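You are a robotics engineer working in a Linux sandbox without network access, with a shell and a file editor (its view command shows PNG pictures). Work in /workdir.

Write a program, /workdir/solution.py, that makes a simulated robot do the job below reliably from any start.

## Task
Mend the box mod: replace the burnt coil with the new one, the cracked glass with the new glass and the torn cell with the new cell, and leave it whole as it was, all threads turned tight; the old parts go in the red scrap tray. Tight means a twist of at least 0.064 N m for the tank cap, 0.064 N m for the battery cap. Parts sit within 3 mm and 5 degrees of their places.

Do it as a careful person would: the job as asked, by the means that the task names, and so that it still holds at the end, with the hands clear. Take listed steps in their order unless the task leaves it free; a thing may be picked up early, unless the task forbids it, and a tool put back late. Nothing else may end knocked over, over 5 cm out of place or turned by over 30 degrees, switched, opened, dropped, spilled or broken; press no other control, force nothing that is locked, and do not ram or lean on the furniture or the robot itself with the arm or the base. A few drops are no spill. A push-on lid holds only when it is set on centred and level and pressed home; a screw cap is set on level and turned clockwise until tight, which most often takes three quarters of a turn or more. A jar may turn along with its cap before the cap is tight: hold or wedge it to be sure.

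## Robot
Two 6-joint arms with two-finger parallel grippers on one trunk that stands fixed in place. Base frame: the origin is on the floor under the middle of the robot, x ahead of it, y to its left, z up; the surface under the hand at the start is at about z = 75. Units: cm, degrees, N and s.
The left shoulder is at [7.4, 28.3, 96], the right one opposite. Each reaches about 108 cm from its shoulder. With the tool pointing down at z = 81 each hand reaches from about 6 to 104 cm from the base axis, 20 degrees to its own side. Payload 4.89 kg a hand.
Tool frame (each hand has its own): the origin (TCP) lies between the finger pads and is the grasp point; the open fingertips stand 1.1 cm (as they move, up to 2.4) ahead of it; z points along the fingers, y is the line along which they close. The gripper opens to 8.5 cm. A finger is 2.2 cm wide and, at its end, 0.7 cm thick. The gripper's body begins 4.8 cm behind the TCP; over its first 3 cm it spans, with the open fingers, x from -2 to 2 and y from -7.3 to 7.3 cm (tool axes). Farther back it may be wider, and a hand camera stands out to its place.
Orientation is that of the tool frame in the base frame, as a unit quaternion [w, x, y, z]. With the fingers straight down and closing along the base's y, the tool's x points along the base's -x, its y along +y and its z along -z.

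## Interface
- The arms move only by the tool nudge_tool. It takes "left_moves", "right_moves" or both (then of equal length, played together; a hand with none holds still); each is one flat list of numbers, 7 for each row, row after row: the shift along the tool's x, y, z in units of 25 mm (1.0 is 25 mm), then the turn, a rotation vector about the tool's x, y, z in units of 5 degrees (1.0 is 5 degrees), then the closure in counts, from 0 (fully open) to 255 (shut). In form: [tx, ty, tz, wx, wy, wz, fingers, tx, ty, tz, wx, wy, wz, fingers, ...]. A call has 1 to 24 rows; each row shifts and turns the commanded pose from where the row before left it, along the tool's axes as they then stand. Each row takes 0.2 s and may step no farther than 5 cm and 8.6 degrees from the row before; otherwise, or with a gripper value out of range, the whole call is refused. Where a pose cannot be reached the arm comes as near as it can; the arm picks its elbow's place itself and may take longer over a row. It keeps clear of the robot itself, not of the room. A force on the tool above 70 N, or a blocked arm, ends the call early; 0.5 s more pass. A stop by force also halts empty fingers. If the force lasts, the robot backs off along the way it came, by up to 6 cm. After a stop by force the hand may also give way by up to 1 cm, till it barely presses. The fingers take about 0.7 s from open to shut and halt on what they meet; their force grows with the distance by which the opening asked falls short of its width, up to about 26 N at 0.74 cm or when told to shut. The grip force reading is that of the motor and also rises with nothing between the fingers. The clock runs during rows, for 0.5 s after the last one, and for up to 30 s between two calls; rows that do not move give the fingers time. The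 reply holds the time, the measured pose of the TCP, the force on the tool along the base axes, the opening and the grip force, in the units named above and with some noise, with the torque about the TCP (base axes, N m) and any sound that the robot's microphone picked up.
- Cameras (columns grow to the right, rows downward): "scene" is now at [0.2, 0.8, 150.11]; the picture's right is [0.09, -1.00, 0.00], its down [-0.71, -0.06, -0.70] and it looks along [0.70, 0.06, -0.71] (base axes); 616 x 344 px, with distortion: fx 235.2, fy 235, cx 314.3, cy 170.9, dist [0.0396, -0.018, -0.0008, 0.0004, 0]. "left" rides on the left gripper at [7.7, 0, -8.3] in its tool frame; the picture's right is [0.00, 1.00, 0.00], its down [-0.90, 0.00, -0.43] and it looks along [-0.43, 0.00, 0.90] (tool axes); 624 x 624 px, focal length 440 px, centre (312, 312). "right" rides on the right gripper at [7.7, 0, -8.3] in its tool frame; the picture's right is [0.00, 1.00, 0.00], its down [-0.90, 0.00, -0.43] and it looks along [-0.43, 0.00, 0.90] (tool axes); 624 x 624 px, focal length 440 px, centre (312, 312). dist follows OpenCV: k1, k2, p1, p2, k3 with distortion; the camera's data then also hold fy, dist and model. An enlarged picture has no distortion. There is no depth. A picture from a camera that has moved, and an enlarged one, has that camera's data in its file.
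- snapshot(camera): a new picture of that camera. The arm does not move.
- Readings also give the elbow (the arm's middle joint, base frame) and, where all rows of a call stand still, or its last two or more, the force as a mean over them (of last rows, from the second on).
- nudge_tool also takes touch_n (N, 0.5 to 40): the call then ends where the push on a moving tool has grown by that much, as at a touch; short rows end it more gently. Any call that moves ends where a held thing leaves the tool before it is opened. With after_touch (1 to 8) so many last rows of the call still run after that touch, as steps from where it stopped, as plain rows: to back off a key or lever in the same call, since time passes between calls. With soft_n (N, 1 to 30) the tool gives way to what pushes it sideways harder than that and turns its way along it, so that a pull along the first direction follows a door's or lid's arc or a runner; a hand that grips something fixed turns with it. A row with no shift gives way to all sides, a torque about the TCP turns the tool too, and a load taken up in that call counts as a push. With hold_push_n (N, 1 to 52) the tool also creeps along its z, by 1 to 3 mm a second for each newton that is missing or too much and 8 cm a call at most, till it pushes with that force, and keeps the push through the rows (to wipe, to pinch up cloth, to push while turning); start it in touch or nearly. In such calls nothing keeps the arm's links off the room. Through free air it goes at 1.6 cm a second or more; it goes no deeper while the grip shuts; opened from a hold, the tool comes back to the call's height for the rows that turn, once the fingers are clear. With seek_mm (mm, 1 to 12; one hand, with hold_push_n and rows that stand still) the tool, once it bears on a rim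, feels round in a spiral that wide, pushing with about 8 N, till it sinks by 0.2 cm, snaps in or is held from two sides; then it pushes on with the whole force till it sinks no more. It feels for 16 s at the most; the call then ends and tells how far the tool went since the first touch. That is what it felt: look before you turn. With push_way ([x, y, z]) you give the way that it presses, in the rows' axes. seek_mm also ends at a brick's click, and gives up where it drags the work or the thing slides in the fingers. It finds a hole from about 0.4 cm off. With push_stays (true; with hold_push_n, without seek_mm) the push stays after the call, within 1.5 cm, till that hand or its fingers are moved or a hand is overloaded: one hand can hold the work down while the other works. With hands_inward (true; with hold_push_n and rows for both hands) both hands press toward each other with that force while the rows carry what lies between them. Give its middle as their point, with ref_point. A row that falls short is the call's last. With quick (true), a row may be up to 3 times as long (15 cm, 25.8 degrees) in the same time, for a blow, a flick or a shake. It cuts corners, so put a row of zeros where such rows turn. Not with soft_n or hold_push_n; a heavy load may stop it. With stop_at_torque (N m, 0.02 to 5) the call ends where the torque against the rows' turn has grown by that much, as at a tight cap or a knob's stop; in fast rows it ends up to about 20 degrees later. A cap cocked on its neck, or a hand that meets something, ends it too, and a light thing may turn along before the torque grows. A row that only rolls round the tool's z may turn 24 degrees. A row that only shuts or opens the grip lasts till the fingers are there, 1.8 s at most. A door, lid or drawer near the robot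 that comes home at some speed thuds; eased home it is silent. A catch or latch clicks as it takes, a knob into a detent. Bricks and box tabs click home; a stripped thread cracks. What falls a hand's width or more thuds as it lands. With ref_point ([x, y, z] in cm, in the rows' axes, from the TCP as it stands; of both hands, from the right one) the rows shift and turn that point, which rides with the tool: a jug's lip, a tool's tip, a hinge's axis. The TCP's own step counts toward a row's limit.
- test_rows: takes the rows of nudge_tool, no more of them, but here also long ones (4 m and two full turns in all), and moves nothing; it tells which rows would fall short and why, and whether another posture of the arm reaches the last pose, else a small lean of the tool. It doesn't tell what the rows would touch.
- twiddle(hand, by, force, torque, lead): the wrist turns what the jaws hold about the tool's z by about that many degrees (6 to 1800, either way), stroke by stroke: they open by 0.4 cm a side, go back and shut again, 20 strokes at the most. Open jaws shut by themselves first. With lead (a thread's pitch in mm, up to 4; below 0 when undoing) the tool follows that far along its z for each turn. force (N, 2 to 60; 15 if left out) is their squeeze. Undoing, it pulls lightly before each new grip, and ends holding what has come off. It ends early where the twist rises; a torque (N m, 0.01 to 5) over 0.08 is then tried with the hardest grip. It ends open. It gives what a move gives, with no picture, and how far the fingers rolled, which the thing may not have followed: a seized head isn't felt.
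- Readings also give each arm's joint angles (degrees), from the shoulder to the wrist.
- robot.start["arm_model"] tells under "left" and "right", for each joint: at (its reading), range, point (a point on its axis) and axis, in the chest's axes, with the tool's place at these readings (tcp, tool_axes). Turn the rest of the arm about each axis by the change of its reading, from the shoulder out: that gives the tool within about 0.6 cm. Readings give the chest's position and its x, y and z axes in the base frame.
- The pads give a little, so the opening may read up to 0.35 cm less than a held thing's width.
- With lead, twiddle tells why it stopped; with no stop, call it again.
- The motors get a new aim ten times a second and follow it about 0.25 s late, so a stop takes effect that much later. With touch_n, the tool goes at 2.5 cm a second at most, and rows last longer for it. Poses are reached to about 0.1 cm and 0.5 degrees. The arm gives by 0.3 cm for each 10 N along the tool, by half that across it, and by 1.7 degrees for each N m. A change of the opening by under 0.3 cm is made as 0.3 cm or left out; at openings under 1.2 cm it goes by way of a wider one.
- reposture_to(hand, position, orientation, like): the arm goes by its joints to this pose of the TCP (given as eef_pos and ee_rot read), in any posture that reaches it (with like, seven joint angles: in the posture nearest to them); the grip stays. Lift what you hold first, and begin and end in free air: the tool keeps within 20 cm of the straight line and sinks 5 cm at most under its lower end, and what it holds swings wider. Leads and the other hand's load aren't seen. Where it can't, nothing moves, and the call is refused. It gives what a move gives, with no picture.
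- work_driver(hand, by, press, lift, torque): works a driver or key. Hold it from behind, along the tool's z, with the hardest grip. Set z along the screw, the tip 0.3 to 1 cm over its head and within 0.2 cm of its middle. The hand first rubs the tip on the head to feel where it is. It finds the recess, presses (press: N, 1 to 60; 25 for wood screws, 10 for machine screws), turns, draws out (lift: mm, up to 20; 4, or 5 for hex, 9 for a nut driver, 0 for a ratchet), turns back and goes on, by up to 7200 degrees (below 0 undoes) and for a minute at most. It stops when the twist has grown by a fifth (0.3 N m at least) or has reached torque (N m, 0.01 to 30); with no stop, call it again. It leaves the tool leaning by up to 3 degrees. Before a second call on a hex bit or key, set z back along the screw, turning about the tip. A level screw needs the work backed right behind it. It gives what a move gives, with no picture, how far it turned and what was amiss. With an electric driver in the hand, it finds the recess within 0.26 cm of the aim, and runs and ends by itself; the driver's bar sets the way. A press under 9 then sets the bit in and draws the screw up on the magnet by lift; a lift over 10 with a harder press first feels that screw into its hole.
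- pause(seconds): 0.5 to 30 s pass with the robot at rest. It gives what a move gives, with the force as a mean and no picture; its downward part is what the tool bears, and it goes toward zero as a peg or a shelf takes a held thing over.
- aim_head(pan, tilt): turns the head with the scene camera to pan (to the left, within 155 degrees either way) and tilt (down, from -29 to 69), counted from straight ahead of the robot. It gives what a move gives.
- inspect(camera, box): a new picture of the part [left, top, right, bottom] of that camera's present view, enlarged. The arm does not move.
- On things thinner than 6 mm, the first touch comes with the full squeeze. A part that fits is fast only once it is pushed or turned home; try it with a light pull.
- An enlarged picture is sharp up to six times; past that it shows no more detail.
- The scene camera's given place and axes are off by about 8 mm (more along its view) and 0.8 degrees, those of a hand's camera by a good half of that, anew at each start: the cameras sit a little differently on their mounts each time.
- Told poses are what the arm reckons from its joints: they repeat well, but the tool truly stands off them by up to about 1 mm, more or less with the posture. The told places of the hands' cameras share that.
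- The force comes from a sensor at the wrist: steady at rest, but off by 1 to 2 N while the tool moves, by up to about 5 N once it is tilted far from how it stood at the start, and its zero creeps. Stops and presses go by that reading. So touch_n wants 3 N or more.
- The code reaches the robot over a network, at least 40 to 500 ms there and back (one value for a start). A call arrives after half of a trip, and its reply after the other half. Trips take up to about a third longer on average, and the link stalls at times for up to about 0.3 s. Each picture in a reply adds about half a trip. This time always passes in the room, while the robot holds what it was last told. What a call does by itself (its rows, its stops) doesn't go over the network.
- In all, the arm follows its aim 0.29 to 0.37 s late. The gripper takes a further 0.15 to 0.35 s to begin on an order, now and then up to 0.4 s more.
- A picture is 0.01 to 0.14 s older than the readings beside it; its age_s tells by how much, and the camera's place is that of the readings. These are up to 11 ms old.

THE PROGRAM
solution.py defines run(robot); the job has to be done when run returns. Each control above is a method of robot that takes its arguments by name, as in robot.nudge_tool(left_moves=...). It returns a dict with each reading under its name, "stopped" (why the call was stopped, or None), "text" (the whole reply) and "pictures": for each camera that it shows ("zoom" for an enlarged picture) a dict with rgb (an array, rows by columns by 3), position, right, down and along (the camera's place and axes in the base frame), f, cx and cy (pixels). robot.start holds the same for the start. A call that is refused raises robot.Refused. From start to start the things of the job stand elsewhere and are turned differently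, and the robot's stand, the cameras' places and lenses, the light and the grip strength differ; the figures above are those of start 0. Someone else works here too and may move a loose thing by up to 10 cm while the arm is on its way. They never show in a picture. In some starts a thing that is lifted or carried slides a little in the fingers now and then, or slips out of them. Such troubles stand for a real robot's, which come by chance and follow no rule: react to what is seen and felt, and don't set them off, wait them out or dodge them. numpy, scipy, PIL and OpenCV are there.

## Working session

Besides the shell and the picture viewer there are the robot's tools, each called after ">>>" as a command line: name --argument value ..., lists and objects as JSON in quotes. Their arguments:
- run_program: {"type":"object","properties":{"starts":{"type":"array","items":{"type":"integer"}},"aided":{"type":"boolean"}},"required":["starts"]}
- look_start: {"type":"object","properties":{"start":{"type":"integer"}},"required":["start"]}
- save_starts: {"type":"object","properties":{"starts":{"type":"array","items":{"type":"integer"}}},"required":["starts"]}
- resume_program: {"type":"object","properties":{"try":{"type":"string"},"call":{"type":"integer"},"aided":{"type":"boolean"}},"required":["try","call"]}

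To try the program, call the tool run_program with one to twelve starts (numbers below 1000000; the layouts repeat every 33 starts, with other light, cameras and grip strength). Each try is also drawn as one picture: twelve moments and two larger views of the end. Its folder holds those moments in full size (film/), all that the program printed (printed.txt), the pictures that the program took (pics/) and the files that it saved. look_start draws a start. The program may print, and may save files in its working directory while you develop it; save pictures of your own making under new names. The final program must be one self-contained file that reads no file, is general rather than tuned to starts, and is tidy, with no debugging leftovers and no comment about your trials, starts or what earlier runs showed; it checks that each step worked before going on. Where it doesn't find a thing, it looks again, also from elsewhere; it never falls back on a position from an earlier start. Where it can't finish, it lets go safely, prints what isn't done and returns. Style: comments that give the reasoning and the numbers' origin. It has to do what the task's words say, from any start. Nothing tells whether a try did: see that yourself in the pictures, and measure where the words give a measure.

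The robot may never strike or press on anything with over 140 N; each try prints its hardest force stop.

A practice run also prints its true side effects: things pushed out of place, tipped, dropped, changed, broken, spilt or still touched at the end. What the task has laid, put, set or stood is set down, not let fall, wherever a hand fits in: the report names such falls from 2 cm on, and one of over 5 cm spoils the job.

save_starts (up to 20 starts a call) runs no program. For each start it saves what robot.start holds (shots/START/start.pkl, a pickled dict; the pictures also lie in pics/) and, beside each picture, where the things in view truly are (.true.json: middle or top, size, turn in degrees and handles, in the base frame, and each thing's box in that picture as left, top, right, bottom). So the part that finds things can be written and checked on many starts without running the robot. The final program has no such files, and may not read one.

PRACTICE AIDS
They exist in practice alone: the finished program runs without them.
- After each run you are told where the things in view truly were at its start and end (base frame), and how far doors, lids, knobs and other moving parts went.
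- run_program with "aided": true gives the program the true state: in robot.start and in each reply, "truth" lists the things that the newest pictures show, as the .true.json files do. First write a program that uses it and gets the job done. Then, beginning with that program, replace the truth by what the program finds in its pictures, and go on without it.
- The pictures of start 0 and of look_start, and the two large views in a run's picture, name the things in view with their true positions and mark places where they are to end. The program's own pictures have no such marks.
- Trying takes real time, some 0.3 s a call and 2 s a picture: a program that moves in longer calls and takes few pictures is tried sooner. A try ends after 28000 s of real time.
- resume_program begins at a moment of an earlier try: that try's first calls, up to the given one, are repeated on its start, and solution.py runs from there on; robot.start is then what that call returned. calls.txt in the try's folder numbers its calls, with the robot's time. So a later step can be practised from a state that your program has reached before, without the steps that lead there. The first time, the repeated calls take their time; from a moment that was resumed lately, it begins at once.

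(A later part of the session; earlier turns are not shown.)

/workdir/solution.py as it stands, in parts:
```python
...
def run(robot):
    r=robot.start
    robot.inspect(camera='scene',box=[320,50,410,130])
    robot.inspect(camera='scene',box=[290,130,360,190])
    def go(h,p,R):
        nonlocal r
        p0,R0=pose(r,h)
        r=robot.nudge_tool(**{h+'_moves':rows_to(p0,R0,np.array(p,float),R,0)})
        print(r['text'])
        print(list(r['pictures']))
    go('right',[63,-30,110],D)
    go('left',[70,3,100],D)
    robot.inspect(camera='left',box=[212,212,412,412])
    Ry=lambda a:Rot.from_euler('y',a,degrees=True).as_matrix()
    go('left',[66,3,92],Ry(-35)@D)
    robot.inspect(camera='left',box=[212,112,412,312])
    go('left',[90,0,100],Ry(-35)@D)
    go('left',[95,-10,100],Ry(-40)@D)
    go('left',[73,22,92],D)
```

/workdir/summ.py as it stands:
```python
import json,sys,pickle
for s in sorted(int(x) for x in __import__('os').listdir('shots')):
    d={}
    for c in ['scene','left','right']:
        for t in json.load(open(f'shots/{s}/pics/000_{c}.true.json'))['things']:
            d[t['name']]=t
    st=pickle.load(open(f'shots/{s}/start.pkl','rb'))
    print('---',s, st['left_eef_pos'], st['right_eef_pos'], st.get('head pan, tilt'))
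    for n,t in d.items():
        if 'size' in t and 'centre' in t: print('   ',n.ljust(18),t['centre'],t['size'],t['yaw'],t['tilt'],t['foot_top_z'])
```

>>> run_program --starts '[0]' --aided true

```text
start 0: the program ran to its end; ended at 16 s after 10 calls; force stops 0; side effects: none; picture: runs/002_start0/film.png
truly, at the start (base frame, cm): new glass middle [80.0, 26.9, 76.7], turned -86.0 degrees; new cell middle [72.1, 13.6, 78.5], turned 78.0 degrees; new coil middle [69.0, 21.4, 75.6], turned -19.0 degrees; tank cap middle [74.8, 4.7, 88.0], turned -90.0 degrees; battery cap middle [74.8, 0.9, 84.5], turned -90.0 degrees; cracked glass middle [74.8, 4.7, 85.9], turned -90.0 degrees; scrap tray top [76.2, -14.7, 75.7], turned -99.0 degrees; red scrap tray middle [76.2, -14.7, 76.5], turned -99.0 degrees; box mod middle [74.8, 2.8, 80.5], turned -90.0 degrees; service cradle middle [74.8, 2.8, 77.0], turned -90.0 degrees; new parts holder middle [74.8, 22.0, 76.3], turned -90.0 degrees; puff tester's pump knob middle [87.1, -44.0, 78.2], slid to -0.0 (shut 0.0, open 7.8); 12 V socket switch middle [96.4, 46.2, 80.7], turned to -12.0 degrees (shut -12.0, open 12.0)
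truly, at the end (base frame, cm): new glass middle [80.0, 26.9, 76.7], turned -86.0 degrees; new cell middle [72.1, 13.6, 78.5], turned 78.0 degrees; new coil middle [69.0, 21.4, 75.6], turned -19.0 degrees; tank cap middle [74.8, 4.7, 88.0], turned -90.0 degrees; battery cap middle [74.8, 0.9, 84.5], turned -90.0 degrees; cracked glass middle [74.8, 4.7, 85.9], turned -90.0 degrees; scrap tray top [76.2, -14.7, 75.7], turned -99.0 degrees; new parts holder middle [74.8, 22.0, 76.3], turned -90.0 degrees; box mod middle [74.8, 2.8, 80.5], turned -90.0 degrees; service cradle middle [74.8, 2.8, 77.0], turned -90.0 degrees; charging lead middle [95.0, 20.2, 75.5]; mains adapter middle [99.3, 18.4, 76.5], turned -124.0 degrees; USB plug middle [97.4, 14.3, 75.8], turned -123.0 degrees; assembled e-cigarette's cartridge middle [97.8, 7.8, 75.8], turned 178.0 degrees; tobacco cartridge pack middle [103.4, 17.1, 76.0], turned -127.0 degrees; tobacco cartridge middle [103.2, 16.9, 75.9], turned 53.0 degrees
truly, parts that move: puff tester's pump knob slides from 0 (shut) to 78 (open) mm: -0 at the start, -0 to -0 on the way, -0 at the end; 12 V socket switch turns from -12 (shut) to 12 (open) degrees: -12 at the start, -12 to -12 on the way, -12 at the end; kit box left flap turns from 0 (shut) to 100 (open) degrees: 66 at the start, 66 to 66 on the way, 66 at the end; kit box lid turns from 0 (shut) to 105 (open) degrees: 97 at the start, 97 to 97 on the way, 97 at the end; kit box right flap turns from 0 (shut) to 100 (open) degrees: 14 at the start, 14 to 14 on the way, 14 at the end; blister cover turns from 0 (shut) to 120 (open) degrees: -0 at the start, -0 to -0 on the way, -0 at the end
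_ee_rot: [0.299, -0.001, 0.954, 0.0]
left_contact_force: [-0.1, -0.3, 0.2]
left_ft_torque: [0.03, 0.01, 0.0]
left_grip_width: 8.51
left_grasp_force: 0.1
left_joint angles: [21.4, 52.5, 0.0, 48.6, 133.9, 102.0, 18.0]
left_elbow: [37.1, 28.99, 121.9]
right_eef_pos: [62.97, -29.95, 109.99]
right_ee_rot: [0.0, 0.0, 1.0, 0.0]
right_contact_force: [-0.1, -0.8, -0.3]
right_ft_torque: [0.11, -0.03, 0.0]
right_grip_width: 8.51
right_grasp_force: 0.0
right_joint angles: [-1.4, 10.4, 0.0, 84.9, 95.3, 90.0, -1.3]
right_elbow: [13.72, -41.51, 137.8]
left joints allow a turn about the tool's z of: [190.0, -150.0]
chest position: [0.0, -0.01, 96.0]
chest axes: [[1.0, 0.0, 0.0], [0.0, 1.0, 0.0001], [0.0, -0.0001, 1.0]]
head pan, tilt: [5.1, 45.3]
[]
time_s: 12.7
left_eef_pos: [94.49, -9.05, 99.94]
left_ee_rot: [0.342, -0.001, 0.94, -0.001]
left_contact_force: [-0.5, -0.5, 0.3]
left_ft_torque: [0.08, 0.0, 0.04]
left_grip_width: 8.51
left_grasp_force: 0.1
left_joint angles: [26.3, 77.8, 0.0, 1.1, 115.9, 106.6, 20.8]
left_elbow: [42.87, 22.9, 105.0]
left hand out of reach, approached as far as the arm can: row 3 (row 3: joint 3 at its end (1 is at the shoulder); short by 1.1 cm and 0.0 degrees)
right_eef_pos: [62.96, -30.02, 110.0]
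right_ee_rot: [0.0, 0.0, 1.0, 0.0]
right_contact_force: [-0.1, -1.1, 0.5]
right_ft_torque: [0.16, -0.02, -0.02]
right_grip_width: 8.51
right_grasp_force: 0.0
right_joint angles: [-1.4, 10.3, 0.0, 85.0, 95.3, 90.0, -1.4]
right_elbow: [13.6, -41.51, 137.8]
left joints allow a turn about the tool's z of: [190.0, -150.0]
chest position: [-0.01, 0.01, 96.0]
chest axes: [[1.0, -0.0001, 0.0001], [0.0001, 1.0, -0.0001], [-0.0001, 0.0001, 1.0]]
head pan, tilt: [5.1, 45.3]
[]
time_s: 15.6
left_eef_pos: [72.94, 21.96, 91.99]
left_ee_rot: [0.002, 0.002, 1.0, -0.002]
left_contact_force: [0.2, 0.0, -0.4]
left_ft_torque: [0.01, 0.03, 0.01]
left_grip_width: 8.51
left_grasp_force: 0.2
left_joint angles: [5.6, 32.1, 0.0, 81.7, 114.1, 89.8, 5.4]
left_elbow: [28.4, 39.11, 131.99]
right_eef_pos: [62.98, -29.99, 109.99]
right_ee_rot: [0.0, 0.0, 1.0, 0.0]
right_contact_force: [0.0, -1.0, 0.5]
right_ft_torque: [0.16, 0.0, 0.0]
right_grip_width: 8.51
right_grasp_force: 0.0
right_joint angles: [-1.4, 10.3, 0.0, 85.0, 95.3, 90.0, -1.4]
right_elbow: [13.6, -41.51, 137.8]
left joints allow a turn about the tool's z of: [180.0, -170.0]
chest position: [0.0, 0.01, 96.0]
chest axes: [[1.0, 0.0001, 0.0], [-0.0001, 1.0, -0.0001], [0.0, 0.0001, 1.0]]
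head pan, tilt: [5.1, 45.3]
[]
```

```bash
cd /workdir && ls -R runs; cat runs/002_start0/calls.txt | cut -c1-200; sed -i 's/        print(r\[.text.\])/        robot.snapshot(camera=h)/; /print(list/d' solution.py
```

```text
runs:
002_start0

runs/002_start0:
calls.txt
film
film.png
pics
printed.txt
solution.py

runs/002_start0/film:
00_0s.png
01_0s.png
02_6s.png
03_6s.png
04_6s.png
05_6s.png
06_11s.png
07_11s.png
08_11s.png
09_11s.png
10_16s.png
11_16s.png

runs/002_start0/pics:
000_left.json
000_left.png
000_right.json
000_right.png
000_scene.json
000_scene.png
001_zoom.json
001_zoom.png
002_zoom.json
002_zoom.png
006_zoom.json
006_zoom.png
008_zoom.json
008_zoom.png
1 0.2 s inspect
2 0.5 s inspect
3 2.2 s nudge_tool
4 5.5 s nudge_tool
5 5.7 s inspect
6 8.6 s nudge_tool
7 8.8 s inspect
8 11.0 s nudge_tool
9 12.7 s nudge_tool
10 15.6 s nudge_tool
```

>>> run_program --starts '[0]' --aided true

```text
start 0: the program ran to its end; ended at 18 s after 16 calls; force stops 0; side effects: none; picture: runs/003_start0/film.png
truly, at the start (base frame, cm): new glass middle [80.0, 26.9, 76.7], turned -86.0 degrees; new cell middle [72.1, 13.6, 78.5], turned 78.0 degrees; new coil middle [69.0, 21.4, 75.6], turned -19.0 degrees; tank cap middle [74.8, 4.7, 88.0], turned -90.0 degrees; battery cap middle [74.8, 0.9, 84.5], turned -90.0 degrees; cracked glass middle [74.8, 4.7, 85.9], turned -90.0 degrees; scrap tray top [76.2, -14.7, 75.7], turned -99.0 degrees; red scrap tray middle [76.2, -14.7, 76.5], turned -99.0 degrees; box mod middle [74.8, 2.8, 80.5], turned -90.0 degrees; service cradle middle [74.8, 2.8, 77.0], turned -90.0 degrees; new parts holder middle [74.8, 22.0, 76.3], turned -90.0 degrees; puff tester's pump knob middle [87.1, -44.0,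 78.2], slid to -0.0 (shut 0.0, open 7.8); 12 V socket switch middle [96.4, 46.2, 80.7], turned to -12.0 degrees (shut -12.0, open 12.0)
truly, at the end (base frame, cm): new glass middle [80.0, 26.9, 76.7], turned -86.0 degrees; new cell middle [72.1, 13.6, 78.5], turned 78.0 degrees; new coil middle [69.0, 21.4, 75.6], turned -19.0 degrees; tank cap middle [74.8, 4.7, 88.0], turned -90.0 degrees; battery cap middle [74.8, 0.9, 84.5], turned -90.0 degrees; cracked glass middle [74.8, 4.7, 85.9], turned -90.0 degrees; scrap tray top [76.2, -14.7, 75.7], turned -99.0 degrees; new parts holder middle [74.8, 22.0, 76.3], turned -90.0 degrees; box mod middle [74.8, 2.8, 80.5], turned -90.0 degrees; service cradle middle [74.8, 2.8, 77.0], turned -90.0 degrees; charging lead middle [95.0, 20.2, 75.5]; mains adapter middle [99.3, 18.4, 76.5], turned -124.0 degrees; USB plug middle [97.4, 14.3, 75.8], turned -123.0 degrees; adapter's folding pins middle [99.1, 15.6, 76.5], turned to 0.0 degrees (shut 0.0, open 90.0); assembled e-cigarette's cartridge middle [97.8, 7.8, 75.8], turned 178.0 degrees; tobacco cartridge pack middle [103.4, 17.1, 76.0], turned -127.0 degrees
truly, parts that move: puff tester's pump knob slides from 0 (shut) to 78 (open) mm: -0 at the start, -0 to -0 on the way, -0 at the end; 12 V socket switch turns from -12 (shut) to 12 (open) degrees: -12 at the start, -12 to -12 on the way, -12 at the end; kit box lid turns from 0 (shut) to 105 (open) degrees: 97 at the start, 97 to 97 on the way, 97 at the end; kit box right flap turns from 0 (shut) to 100 (open) degrees: 14 at the start, 14 to 14 on the way, 14 at the end; blister cover turns from 0 (shut) to 120 (open) degrees: -0 at the start, -0 to -0 on the way, -0 at the end; kit box left flap turns from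 0 (shut) to 100 (open) degrees: 66 at the start, 66 to 66 on the way, 66 at the end; adapter's folding pins turns from 0 (shut) to 90 (open) degrees: 0 at the start, 0 to 0 on the way, 0 at the end
```

```bash
cd /workdir && ls runs/003_start0/pics; cat runs/003_start0/pics/001_zoom.json; cat > mont.py <<'E'
import sys
from PIL import Image, ImageDraw
out=sys.argv[1]; cols=int(sys.argv[2]); S=int(sys.argv[3]); fs=sys.argv[4:]
rows=(len(fs)+cols-1)//cols
M=Image.new('RGB',(cols*S,rows*S))
for i,f in enumerate(fs):
    im=Image.open(f).convert('RGB'); k=S/max(im.size); im=im.resize((int(im.size[0]*k),int(im.size[1]*k)),Image.LANCZOS)
    ImageDraw.Draw(im).text((3,3),'/'.join(f.split('/')[-3::2]),fill=(255,255,0))
    M.paste(im,(i%cols*S,i//cols*S))
M.save(out)
E
python3 mont.py /tmp/m.png 3 624 runs/003_start0/pics/00[1-9]*.png runs/003_start0/pics/01*.png
```

```text
000_left.json
000_left.png
000_right.json
000_right.png
000_scene.json
000_scene.png
001_zoom.json
001_zoom.png
002_zoom.json
002_zoom.png
004_right.json
004_right.png
007_left.json
007_left.png
008_zoom.json
008_zoom.png
010_left.json
010_left.png
011_zoom.json
011_zoom.png
014_left.json
014_left.png
016_left.json
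016_left.png
019_left.json
019_left.png
{"position": [0.2, 0.8, 150.11], "right": [0.0896, -0.996, 0.0], "down": [-0.7082, -0.0638, -0.7031], "along": [0.7003, 0.063, -0.7111], "f": 1029.5, "cx": 87.8, "cy": 524.2, "age_s": 0.034}
```

View /tmp/m.png

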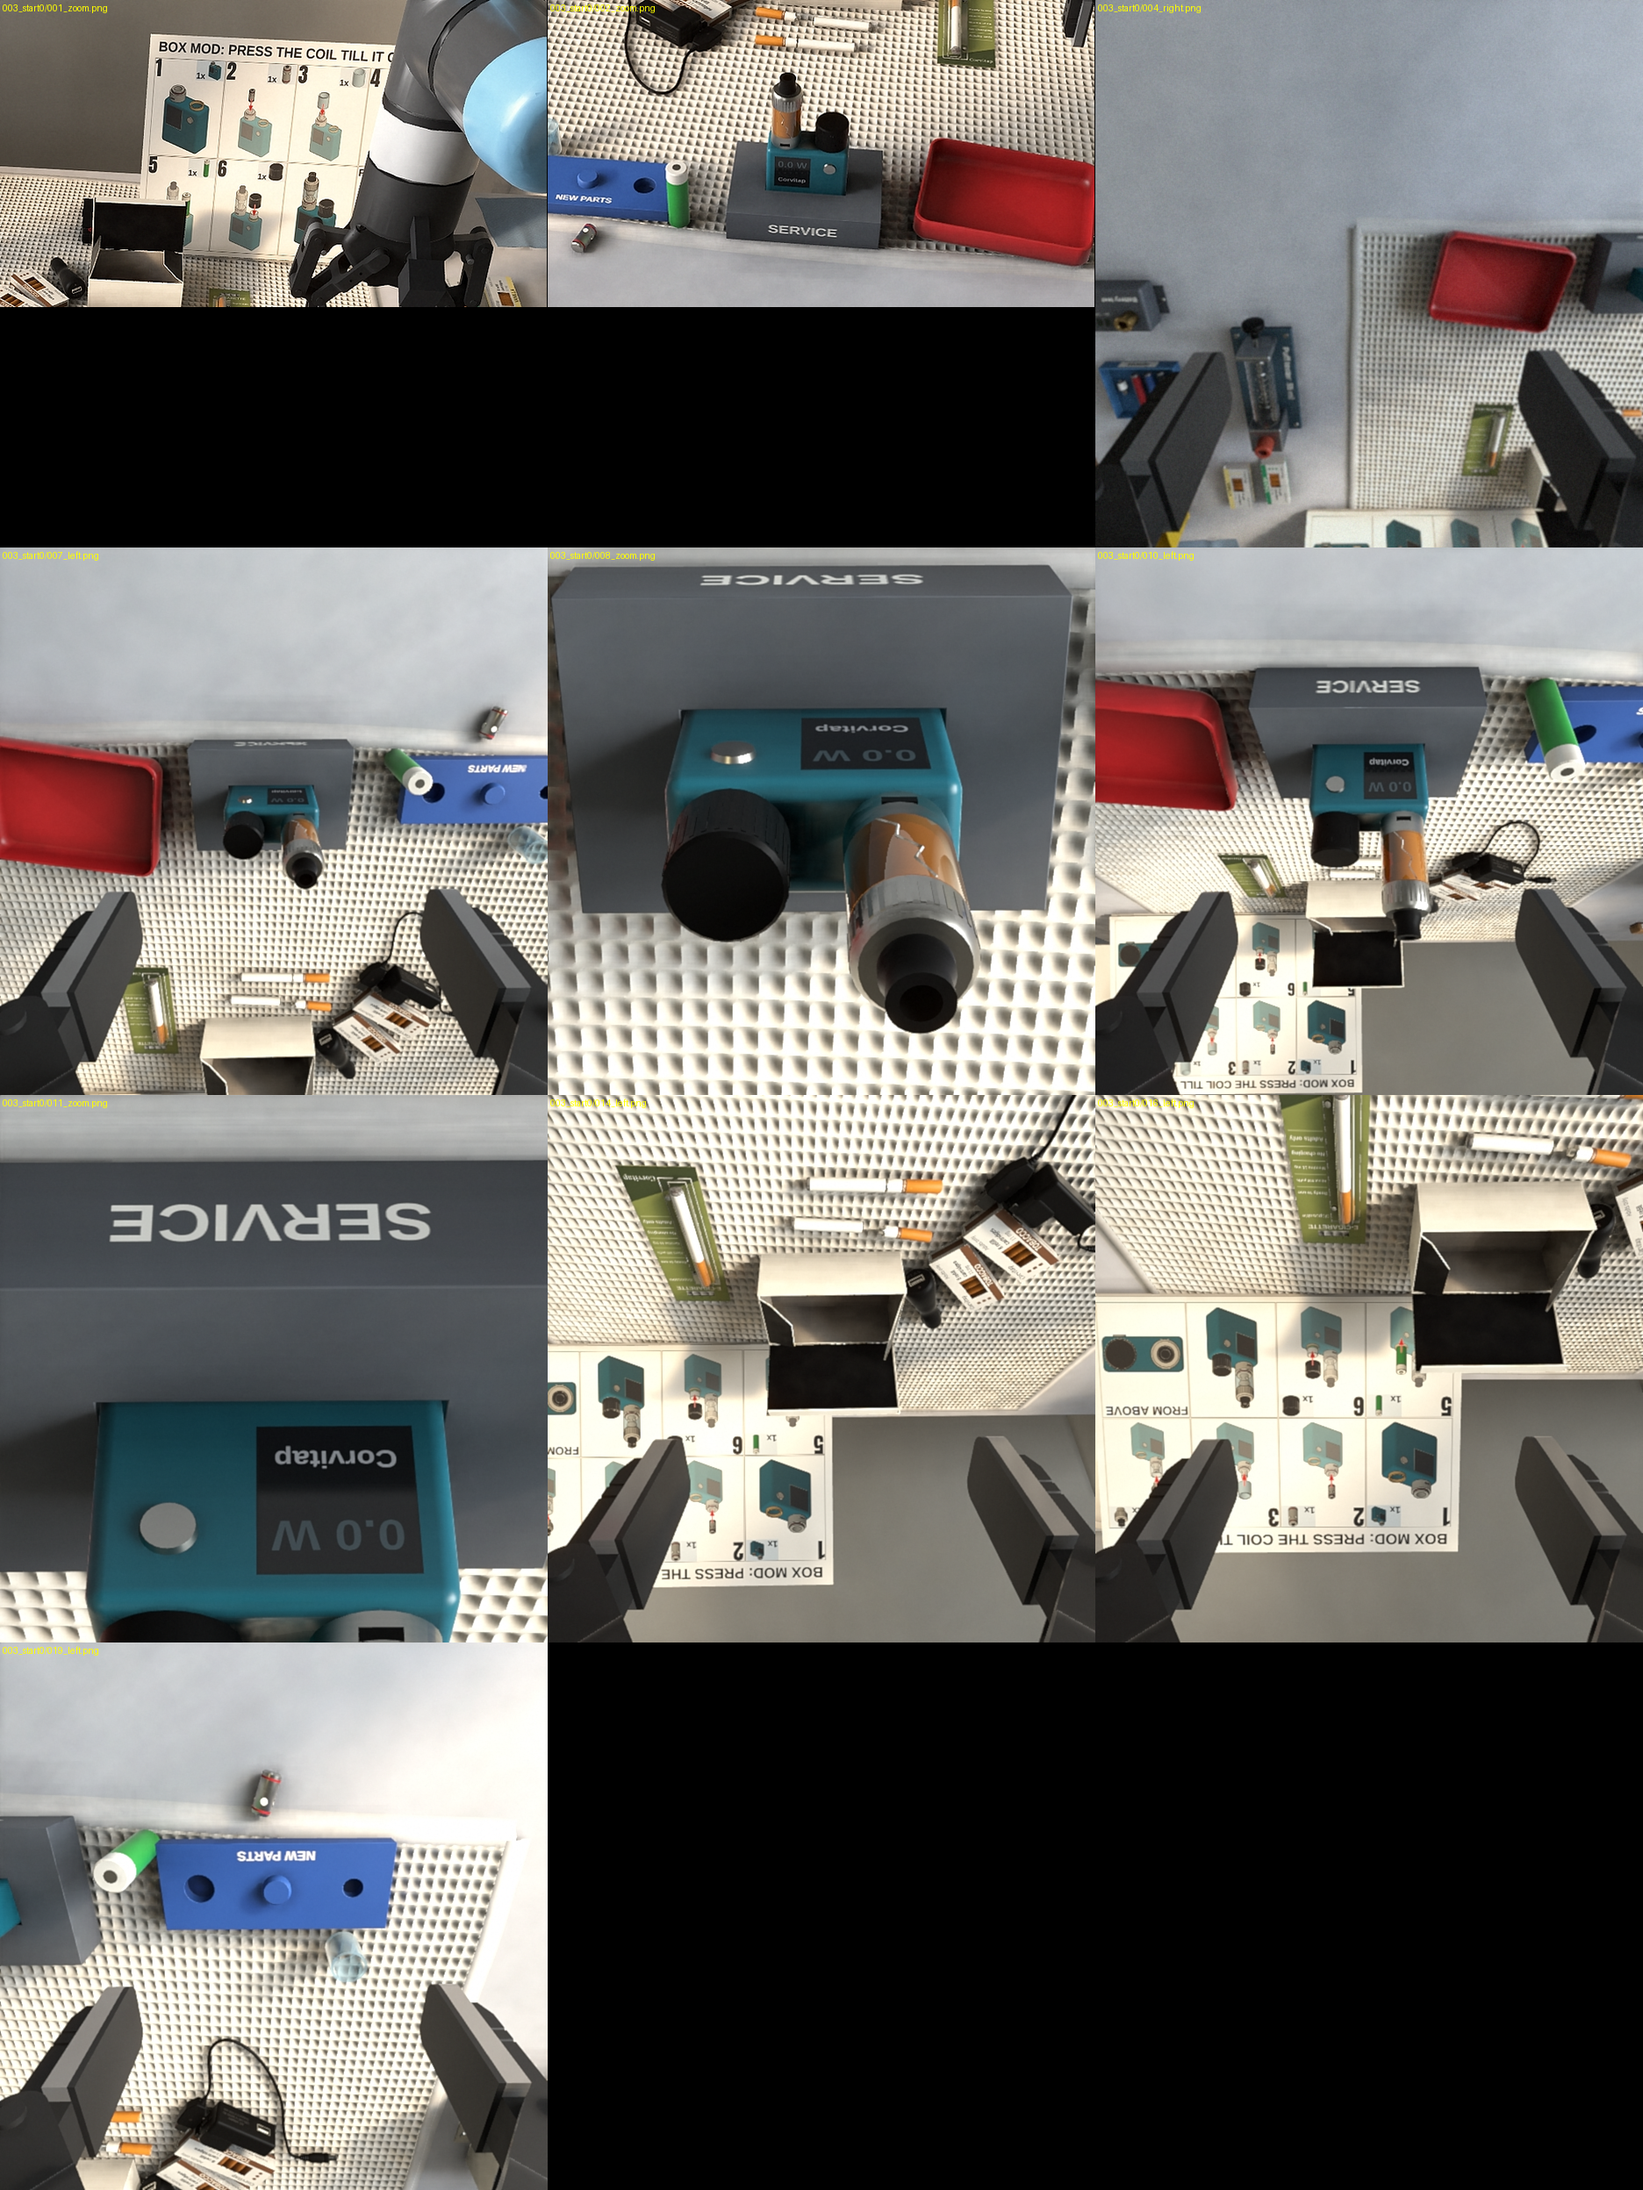

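```bash
cd /workdir && python3 - <<'E'
s=open('solution.py').read()
i=s.index("    robot.inspect(camera='scene',box=[320")
j=s.index("    def go(")
k=s.index("    go('right',[63,-30")
s=s[:i]+s[j:k]+'''    Ry=lambda a:Rot.from_euler('y',a,degrees=True).as_matrix()
    Rz=lambda a:Rot.from_euler('z',a,degrees=True).as_matrix()
    go('right',[90,-15,102],Ry(-60)@D)
    robot.inspect(camera='right',box=[150,150,474,474])
    robot.inspect(camera='right',box=[170,250,330,410])
    robot.inspect(camera='right',box=[300,250,460,410])
    go('right',[63,-30,110],D)
    go('left',[69,21.4,84],D)
    robot.inspect(camera='left',box=[260,250,364,354])
    go('left',[69,21.4,95],D)
    go('left',[68,3,95],Ry(-55)@D)
    go('left',[70,3,89],Ry(-55)@D)
    robot.inspect(camera='left',box=[212,212,452,452])
'''
open('solution.py','w').write(s)
E
```

```text
(no output)
```

>>> run_program --starts '[0]' --aided true

```text
start 0: the program ran to its end; ended at 16 s after 17 calls; force stops 0; side effects: none; picture: runs/004_start0/film.png
truly, at the start (base frame, cm): new glass middle [80.0, 26.9, 76.7], turned -86.0 degrees; new cell middle [72.1, 13.6, 78.5], turned 78.0 degrees; new coil middle [69.0, 21.4, 75.6], turned -19.0 degrees; tank cap middle [74.8, 4.7, 88.0], turned -90.0 degrees; battery cap middle [74.8, 0.9, 84.5], turned -90.0 degrees; cracked glass middle [74.8, 4.7, 85.9], turned -90.0 degrees; scrap tray top [76.2, -14.7, 75.7], turned -99.0 degrees; red scrap tray middle [76.2, -14.7, 76.5], turned -99.0 degrees; box mod middle [74.8, 2.8, 80.5], turned -90.0 degrees; service cradle middle [74.8, 2.8, 77.0], turned -90.0 degrees; new parts holder middle [74.8, 22.0, 76.3], turned -90.0 degrees; puff tester's pump knob middle [87.1,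 -44.0, 78.2], slid to -0.0 (shut 0.0, open 7.8); 12 V socket switch middle [96.4, 46.2, 80.7], turned to -12.0 degrees (shut -12.0, open 12.0)
truly, at the end (base frame, cm): new cell middle [72.1, 13.6, 78.5], turned 78.0 degrees; tank cap middle [74.8, 4.7, 88.0], turned -90.0 degrees; battery cap middle [74.8, 0.9, 84.5], turned -90.0 degrees; cracked glass middle [74.8, 4.7, 85.9], turned -90.0 degrees; scrap tray top [76.2, -14.7, 75.7], turned -99.0 degrees; box mod middle [74.8, 2.8, 80.5], turned -90.0 degrees; service cradle middle [74.8, 2.8, 77.0], turned -90.0 degrees; red scrap tray middle [76.2, -14.7, 76.5], turned -99.0 degrees; new parts holder middle [74.8, 22.0, 76.3], turned -90.0 degrees; assembled e-cigarette's battery middle [97.6, 2.1, 75.8], turned 178.0 degrees; assembled e-cigarette's cartridge middle [97.8, 7.8, 75.8], turned 178.0 degrees; USB plug middle [97.4, 14.3, 75.8], turned -123.0 degrees; charging lead middle [95.0, 20.2, 75.5]; adapter's folding pins middle [99.1, 15.6, 76.5], turned to 0.0 degrees (shut 0.0, open 90.0); bare white battery middle [101.4, 0.7, 75.8], turned 176.0 degrees; mains adapter middle [99.3, 18.4, 76.5], turned -124.0 degrees
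truly, parts that move: puff tester's pump knob slides from 0 (shut) to 78 (open) mm: -0 at the start, -0 to -0 on the way, -0 at the end; 12 V socket switch turns from -12 (shut) to 12 (open) degrees: -12 at the start, -12 to -12 on the way, -12 at the end; blister cover turns from 0 (shut) to 120 (open) degrees: -0 at the start, -0 to -0 on the way, -0 at the end; kit box right flap turns from 0 (shut) to 100 (open) degrees: 14 at the start, 14 to 14 on the way, 14 at the end; kit box lid turns from 0 (shut) to 105 (open) degrees: 97 at the start, 97 to 97 on the way, 97 at the end; adapter's folding pins turns from 0 (shut) to 90 (open) degrees: 0 at the start, 0 to 0 on the way, 0 at the end
```

```bash
cd /workdir && ls runs/004_start0/pics/*.png;  python3 mont.py /tmp/m.png 3 560 $(ls runs/004_start0/pics/*zoom.png) $(ls runs/004_start0/pics/*left.png | tail -1)
```

```text
runs/004_start0/pics/000_left.png
runs/004_start0/pics/000_right.png
runs/004_start0/pics/000_scene.png
runs/004_start0/pics/002_right.png
runs/004_start0/pics/003_zoom.png
runs/004_start0/pics/004_zoom.png
runs/004_start0/pics/005_zoom.png
runs/004_start0/pics/008_right.png
runs/004_start0/pics/010_left.png
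runs/004_start0/pics/011_zoom.png
runs/004_start0/pics/013_left.png
runs/004_start0/pics/016_left.png
runs/004_start0/pics/018_left.png
runs/004_start0/pics/019_zoom.png
```

View /tmp/m.png

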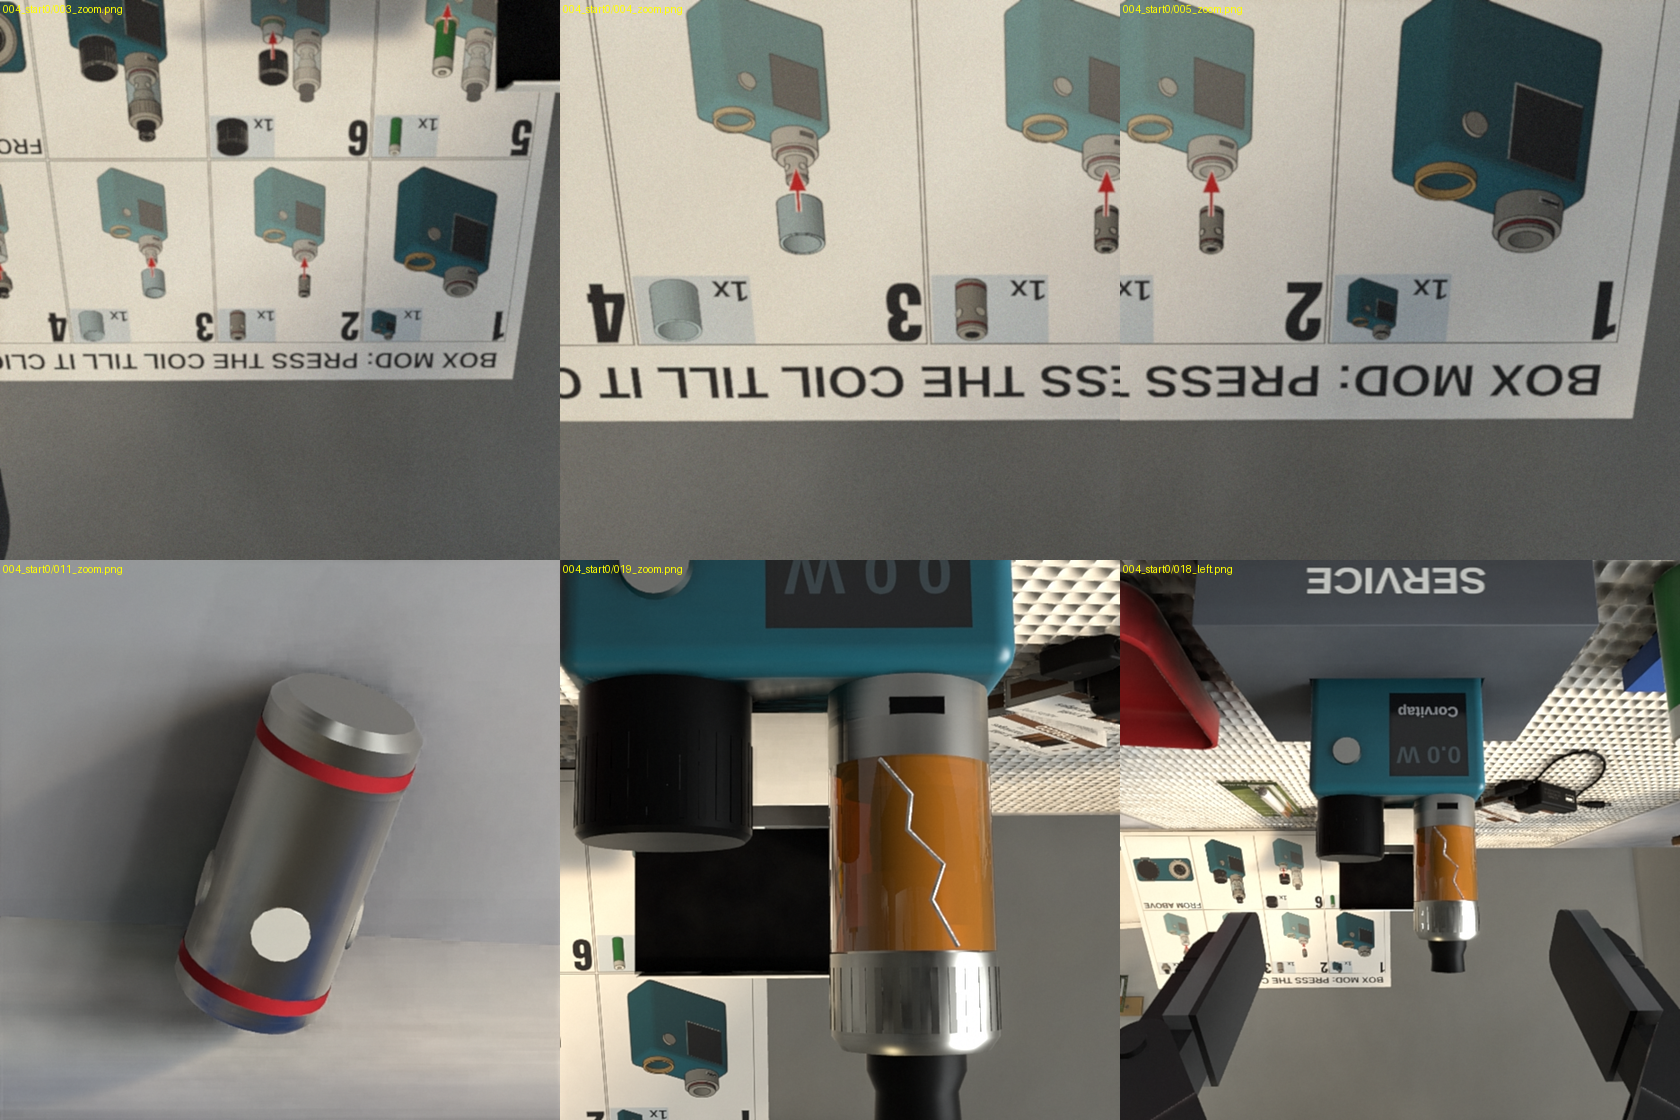

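```bash
cd /workdir && python3 - <<'E'
from PIL import Image
M=Image.new('RGB',(5*330,4*260))
for s in range(20):
    im=Image.open(f'shots/{s}/pics/000_scene.png').crop((200,80,420,254)).resize((330,260),Image.LANCZOS)
    M.paste(im,(s%5*330,s//5*260))
M.save('/tmp/m.png')
E
python3 mont.py /tmp/m2.png 5 330 $(for s in $(seq 0 19); do echo shots/$s/pics/000_left.png; done)
```

```text
(no output)
```

View /tmp/m.png

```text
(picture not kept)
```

View /tmp/m2.png

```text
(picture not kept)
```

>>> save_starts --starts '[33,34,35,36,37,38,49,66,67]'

```text
shots/33: start.pkl, pics/000_scene.true.json, pics/000_right.true.json, pics/000_left.true.json
shots/34: start.pkl, pics/000_scene.true.json, pics/000_right.true.json, pics/000_left.true.json
shots/35: start.pkl, pics/000_scene.true.json, pics/000_right.true.json, pics/000_left.true.json
shots/36: start.pkl, pics/000_scene.true.json, pics/000_right.true.json, pics/000_left.true.json
shots/37: start.pkl, pics/000_scene.true.json, pics/000_right.true.json, pics/000_left.true.json
shots/38: start.pkl, pics/000_scene.true.json, pics/000_right.true.json, pics/000_left.true.json
shots/49: start.pkl, pics/000_scene.true.json, pics/000_right.true.json, pics/000_left.true.json
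shots/66: start.pkl, pics/000_scene.true.json, pics/000_right.true.json, pics/000_left.true.json
shots/67: start.pkl, pics/000_scene.true.json, pics/000_right.true.json, pics/000_left.true.json
```

```bash
cd /workdir && python3 summ.py | awk '/^---/{p=($2>=33)} p' | grep -E '^---|new|red'
```

```text
--- 33 [52.17, 20.53, 112.48] [53.2, -17.53, 110.94] [1.5, 42.5]
    new glass          [80.0, 26.9, 76.7] [2.5, 2.5, 2.8] -86.0 0 [75.3, 78.1]
    new cell           [72.1, 13.6, 78.5] [1.8, 1.8, 6.5] 78.0 0 [75.3, 81.8]
    new coil           [69.0, 21.4, 75.6] [1.2, 1.2, 2.6] -19.0 90 [75.0, 76.2]
    red scrap tray     [76.2, -14.7, 76.5] [15.0, 11.0, 2.5] -99.0 0 [75.3, 77.8]
    new parts holder   [74.8, 22.0, 76.3] [15.0, 6.0, 2.1] -90.0 0 [75.3, 77.4]
--- 34 [62.46, 34.11, 112.61] [53.66, -16.1, 108.73] [9.1, 45.0]
    new glass          [77.0, 10.9, 76.6] [2.5, 2.5, 2.8] -1.0 90 [75.1, 78.0]
    new cell           [73.9, 30.2, 78.2] [1.8, 1.8, 6.5] 28.0 0 [75.0, 81.5]
    new coil           [85.7, 22.1, 75.9] [1.2, 1.2, 2.6] -107.0 90 [75.3, 76.5]
    new parts holder   [79.8, 22.0, 76.3] [15.0, 6.0, 2.1] -90.0 0 [75.3, 77.4]
    red scrap tray     [81.6, -15.4, 76.5] [15.0, 11.0, 2.5] -90.0 0 [75.3, 77.8]
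--- 35 [54.81, 28.9, 112.38] [58.73, -26.04, 109.1] [1.6, 40.0]
    new glass          [89.9, 19.1, 76.7] [2.5, 2.5, 2.8] -165.0 0 [75.3, 78.1]
    new cell           [79.0, 28.8, 78.2] [1.8, 1.8, 6.5] -58.0 0 [75.0, 81.5]
    new coil           [78.9, 18.0, 75.6] [1.2, 1.2, 2.6] 166.0 90 [75.0, 76.2]
    red scrap tray     [86.6, -20.0, 76.5] [15.0, 11.0, 2.5] -103.0 0 [75.3, 77.8]
--- 36 [67.22, 37.09, 109.82] [54.16, -14.61, 115.27] [-4.3, 44.0]
    new glass          [79.6, 15.0, 78.1] [2.5, 2.5, 2.8] 73.0 0 [76.7, 79.5]
    new cell           [71.1, 19.8, 75.9] [1.8, 1.8, 6.5] 90.0 90 [74.6, 77.2]
    new coil           [85.6, 23.9, 75.9] [1.2, 1.2, 2.6] -161.0 90 [75.3, 76.5]
    new parts holder   [79.8, 22.0, 76.3] [15.0, 6.0, 2.1] -90.0 0 [75.3, 77.4]
--- 37 [67.63, 27.57, 106.72] [58.03, -24.86, 106.33] [-6.3, 45.6]
    new glass          [73.4, 20.4, 76.2] [2.5, 2.5, 2.8] -87.0 90 [74.4, 78.0]
    new cell           [74.0, 13.0, 78.2] [1.8, 1.8, 6.5] 79.0 0 [75.0, 81.5]
    new coil           [85.2, 20.3, 75.9] [1.2, 1.2, 2.6] -33.0 90 [75.3, 76.5]
    new parts holder   [79.8, 17.0, 76.3] [15.0, 6.0, 2.1] -90.0 0 [75.3, 77.4]
    red scrap tray     [85.0, -18.9, 76.5] [15.0, 11.0, 2.5] -90.0 0 [75.3, 77.8]
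--- 38 [64.93, 24.97, 107.46] [64.64, -39.49, 109.1] [-3.6, 42.2]
    new glass          [86.1, 4.7, 76.6] [2.5, 2.5, 2.8] -92.0 90 [75.0, 78.1]
    new cell           [74.4, 14.5, 78.2] [1.8, 1.8, 6.5] -166.0 0 [75.0, 81.5]
    new coil           [74.3, 24.0, 75.6] [1.2, 1.2, 2.6] 103.0 90 [75.0, 76.3]
    new parts holder   [79.8, 12.0, 76.3] [15.0, 6.0, 2.1] -90.0 0 [75.3, 77.4]
    red scrap tray     [84.4, -29.3, 76.5] [15.0, 11.0, 2.5] -128.0 0 [75.3, 77.8]
--- 49 [54.53, 12.91, 105.04] [64.57, -36.92, 105.71] [-5.3, 38.2]
    new glass          [85.8, 15.8, 76.6] [2.5, 2.5, 2.8] 35.0 12 [74.9, 78.3]
    new cell           [84.6, 5.3, 78.2] [1.8, 1.8, 6.5] 20.0 0 [75.0, 81.5]
    new coil           [91.9, -1.7, 75.9] [1.2, 1.2, 2.6] 165.0 90 [75.3, 76.5]
    red scrap tray     [92.3, -35.7, 76.5] [15.0, 11.0, 2.5] -88.0 0 [75.3, 77.8]
--- 66 [47.58, 29.66, 114.61] [63.57, -16.88, 107.43] [1.7, 42.8]
    new glass          [80.0, 26.9, 76.7] [2.5, 2.5, 2.8] -86.0 0 [75.3, 78.1]
    new cell           [72.1, 13.6, 78.5] [1.8, 1.8, 6.5] 78.0 0 [75.3, 81.8]
    new coil           [69.0, 21.4, 75.6] [1.2, 1.2, 2.6] -19.0 90 [75.0, 76.2]
    red scrap tray     [76.2, -14.7, 76.5] [15.0, 11.0, 2.5] -99.0 0 [75.3, 77.8]
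--- 67 [62.38, 25.16, 106.02] [53.66, -16.24, 111.3] [3.1, 41.4]
    new glass          [77.0, 10.9, 76.6] [2.5, 2.5, 2.8] -1.0 90 [75.1, 78.0]
    new cell           [73.9, 30.2, 78.2] [1.8, 1.8, 6.5] 28.0 0 [75.0, 81.5]
    new coil           [85.7, 22.1, 75.9] [1.2, 1.2, 2.6] -107.0 90 [75.3, 76.5]
    new parts holder   [79.8, 22.0, 76.3] [15.0, 6.0, 2.1] -90.0 0 [75.3, 77.4]
```

```bash
mkdir -p /workdir/dev && cd /workdir && cat > dev/base.py <<'E'
import numpy as np
from scipy.spatial.transform import Rotation as Rot
D=np.diag([-1.,1,-1])
Ry=lambda a:Rot.from_euler('y',a,degrees=True).as_matrix()
Rz=lambda a:Rot.from_euler('z',a,degrees=True).as_matrix()
Rx=lambda a:Rot.from_euler('x',a,degrees=True).as_matrix()
def cnt(w): return float(np.clip(255*(1-w/8.5),0,255))
class B:
    def __init__(s,robot):
        s.rb=robot; s.r=robot.start; s.g={h:cnt(s.r[h+'_grip_width']) if s.r[h+'_grasp_force']<5 else 255 for h in('left','right')}
    def pose(s,h):
        q=s.r[h+'_ee_rot']; return np.array(s.r[h+'_eef_pos'],float), Rot.from_quat([q[1],q[2],q[3],q[0]]).as_matrix()
    def show(s,h,tag=''):
        r=s.r
        extra=[l for l in r['text'].split('\n') if not l.startswith(('time_s','left_','right_','chest','head pan','left joints','right joints','truth'))]
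        p,R=s.pose(h)
        print(tag,h[0],'t',r['time_s'],r[h+'_eef_pos'],'rv',np.round(Rot.from_matrix(R@D.T).as_rotvec(degrees=True),1),'F',r[h+'_contact_force'],'T',r[h+'_ft_torque'],'w',r[h+'_grip_width'],'gf',r[h+'_grasp_force'],r['stopped'],extra)
    def rows(s,h,rows,tag='',**k):
        s.r=s.rb.nudge_tool(**{h+'_moves':[float(x) for x in rows]},**k); s.show(h,tag); return s.r
    def go(s,h,p,R=None,step=4.5,tag='go',**k):
        p0,R0=s.pose(h); R1=R0 if R is None else R; p1=np.array(p,float)
        rv=Rot.from_matrix(R0.T@R1).as_rotvec()
        n=int(max(1,np.ceil(np.linalg.norm(p1-p0)/step),np.ceil(np.degrees(np.linalg.norm(rv))/8)))
        out=[];R=R0
        for i in range(n):
            out+=list(R.T@(p1-p0)/n/2.5)+list(np.degrees(rv)/n/5)+[s.g[h]]
            R=R@Rot.from_rotvec(rv/n).as_matrix()
        for i in range(0,n,24):
            s.rows(h,out[7*i:7*i+168],tag,**k)
            if s.r['stopped']: break
    def fine(s,h,p,R=None):
        s.go(h,p,R); s.go(h,p,R,tag='fine')
    def rel(s,h,d,**k): s.go(h,s.pose(h)[0]+d,**k)
    def grip(s,h,g):
        s.g[h]=g; s.rows(h,[0]*6+[g],'grip'); s.rows(h,([0]*6+[g])*2,'grip')
    def call(s,name,h=None,**k):
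        s.r=getattr(s.rb,name)(**({'hand':h} if h and name!='pause' else {}),**k); s.show(h or 'left',name); return s.r
    def snap(s,c):
        r=s.rb.snapshot(camera=c); s.tr(r); return r['pictures'][c]
    def zoom(s,c,box):
        r=s.rb.inspect(camera=c,box=box); return r['pictures']['zoom']
    def zoom_at(s,h,P,half=70):
        p,R=s.pose(h); c=p+R@[7.7,0,-8.3]; v=R.T@(np.array(P)-c)
        z=v@[-.43,0,.9]; u=312+440*v[1]/z; w=312+440*(v@[-.9,0,-.43])/z
        u=np.clip(u,half,624-half); w=np.clip(w,half,624-half)
        return s.zoom(h,[int(u-half),int(w-half),int(u+half),int(w+half)])
    def tr(s,r):
        T=r.get('truth')
        if T:
            for t in (T['things'] if isinstance(T,dict) else T):
                if any(k in t['name'] for k in('glass','cell','coil','tank cap','battery cap','box mod','cradle')) and 'centre' in t:
                    print('      ',t['name'],t['centre'],t.get('size'),t.get('yaw'),t.get('tilt'),t.get('foot_top_z'))
E
cat > dev/e1.py <<'E'
def run(robot):
    b=B(robot); R='right'; L='left'
    T=np.array([74.8,4.7,0]); Z=np.array([0,0,1.])
    for g in (100,150,200,255):
        b.grip(R,g)
    b.go(R,[63,-19,79],D)
    b.go(R,[63,-19,76.5],D,step=0.15,touch_n=3)
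    b.call('pause',R,seconds=0.5)
    b.go(R,[63,-19,96],D)
    b.grip(R,cnt(4.0))
    b.go(L,[66,26,90],Rz(-90)@Ry(-45)@D)
    b.go(L,[74.8,22,90],Rz(-90)@Ry(-45)@D)
    b.fine(R,T+Z*96,Rz(90)@D)
    b.fine(R,T+Z*89.8,Rz(90)@D)
    b.zoom_at(L,T+Z*87)
    b.call('twiddle',R,by=-90,lead=-1,force=15)
    b.snap(L)
    b.call('twiddle',R,by=-1000,lead=-1,force=15)
    b.snap(L)
    b.zoom_at(L,T+Z*87)
E
cat dev/base.py dev/e1.py > solution.py
```

```text
(no output)
```

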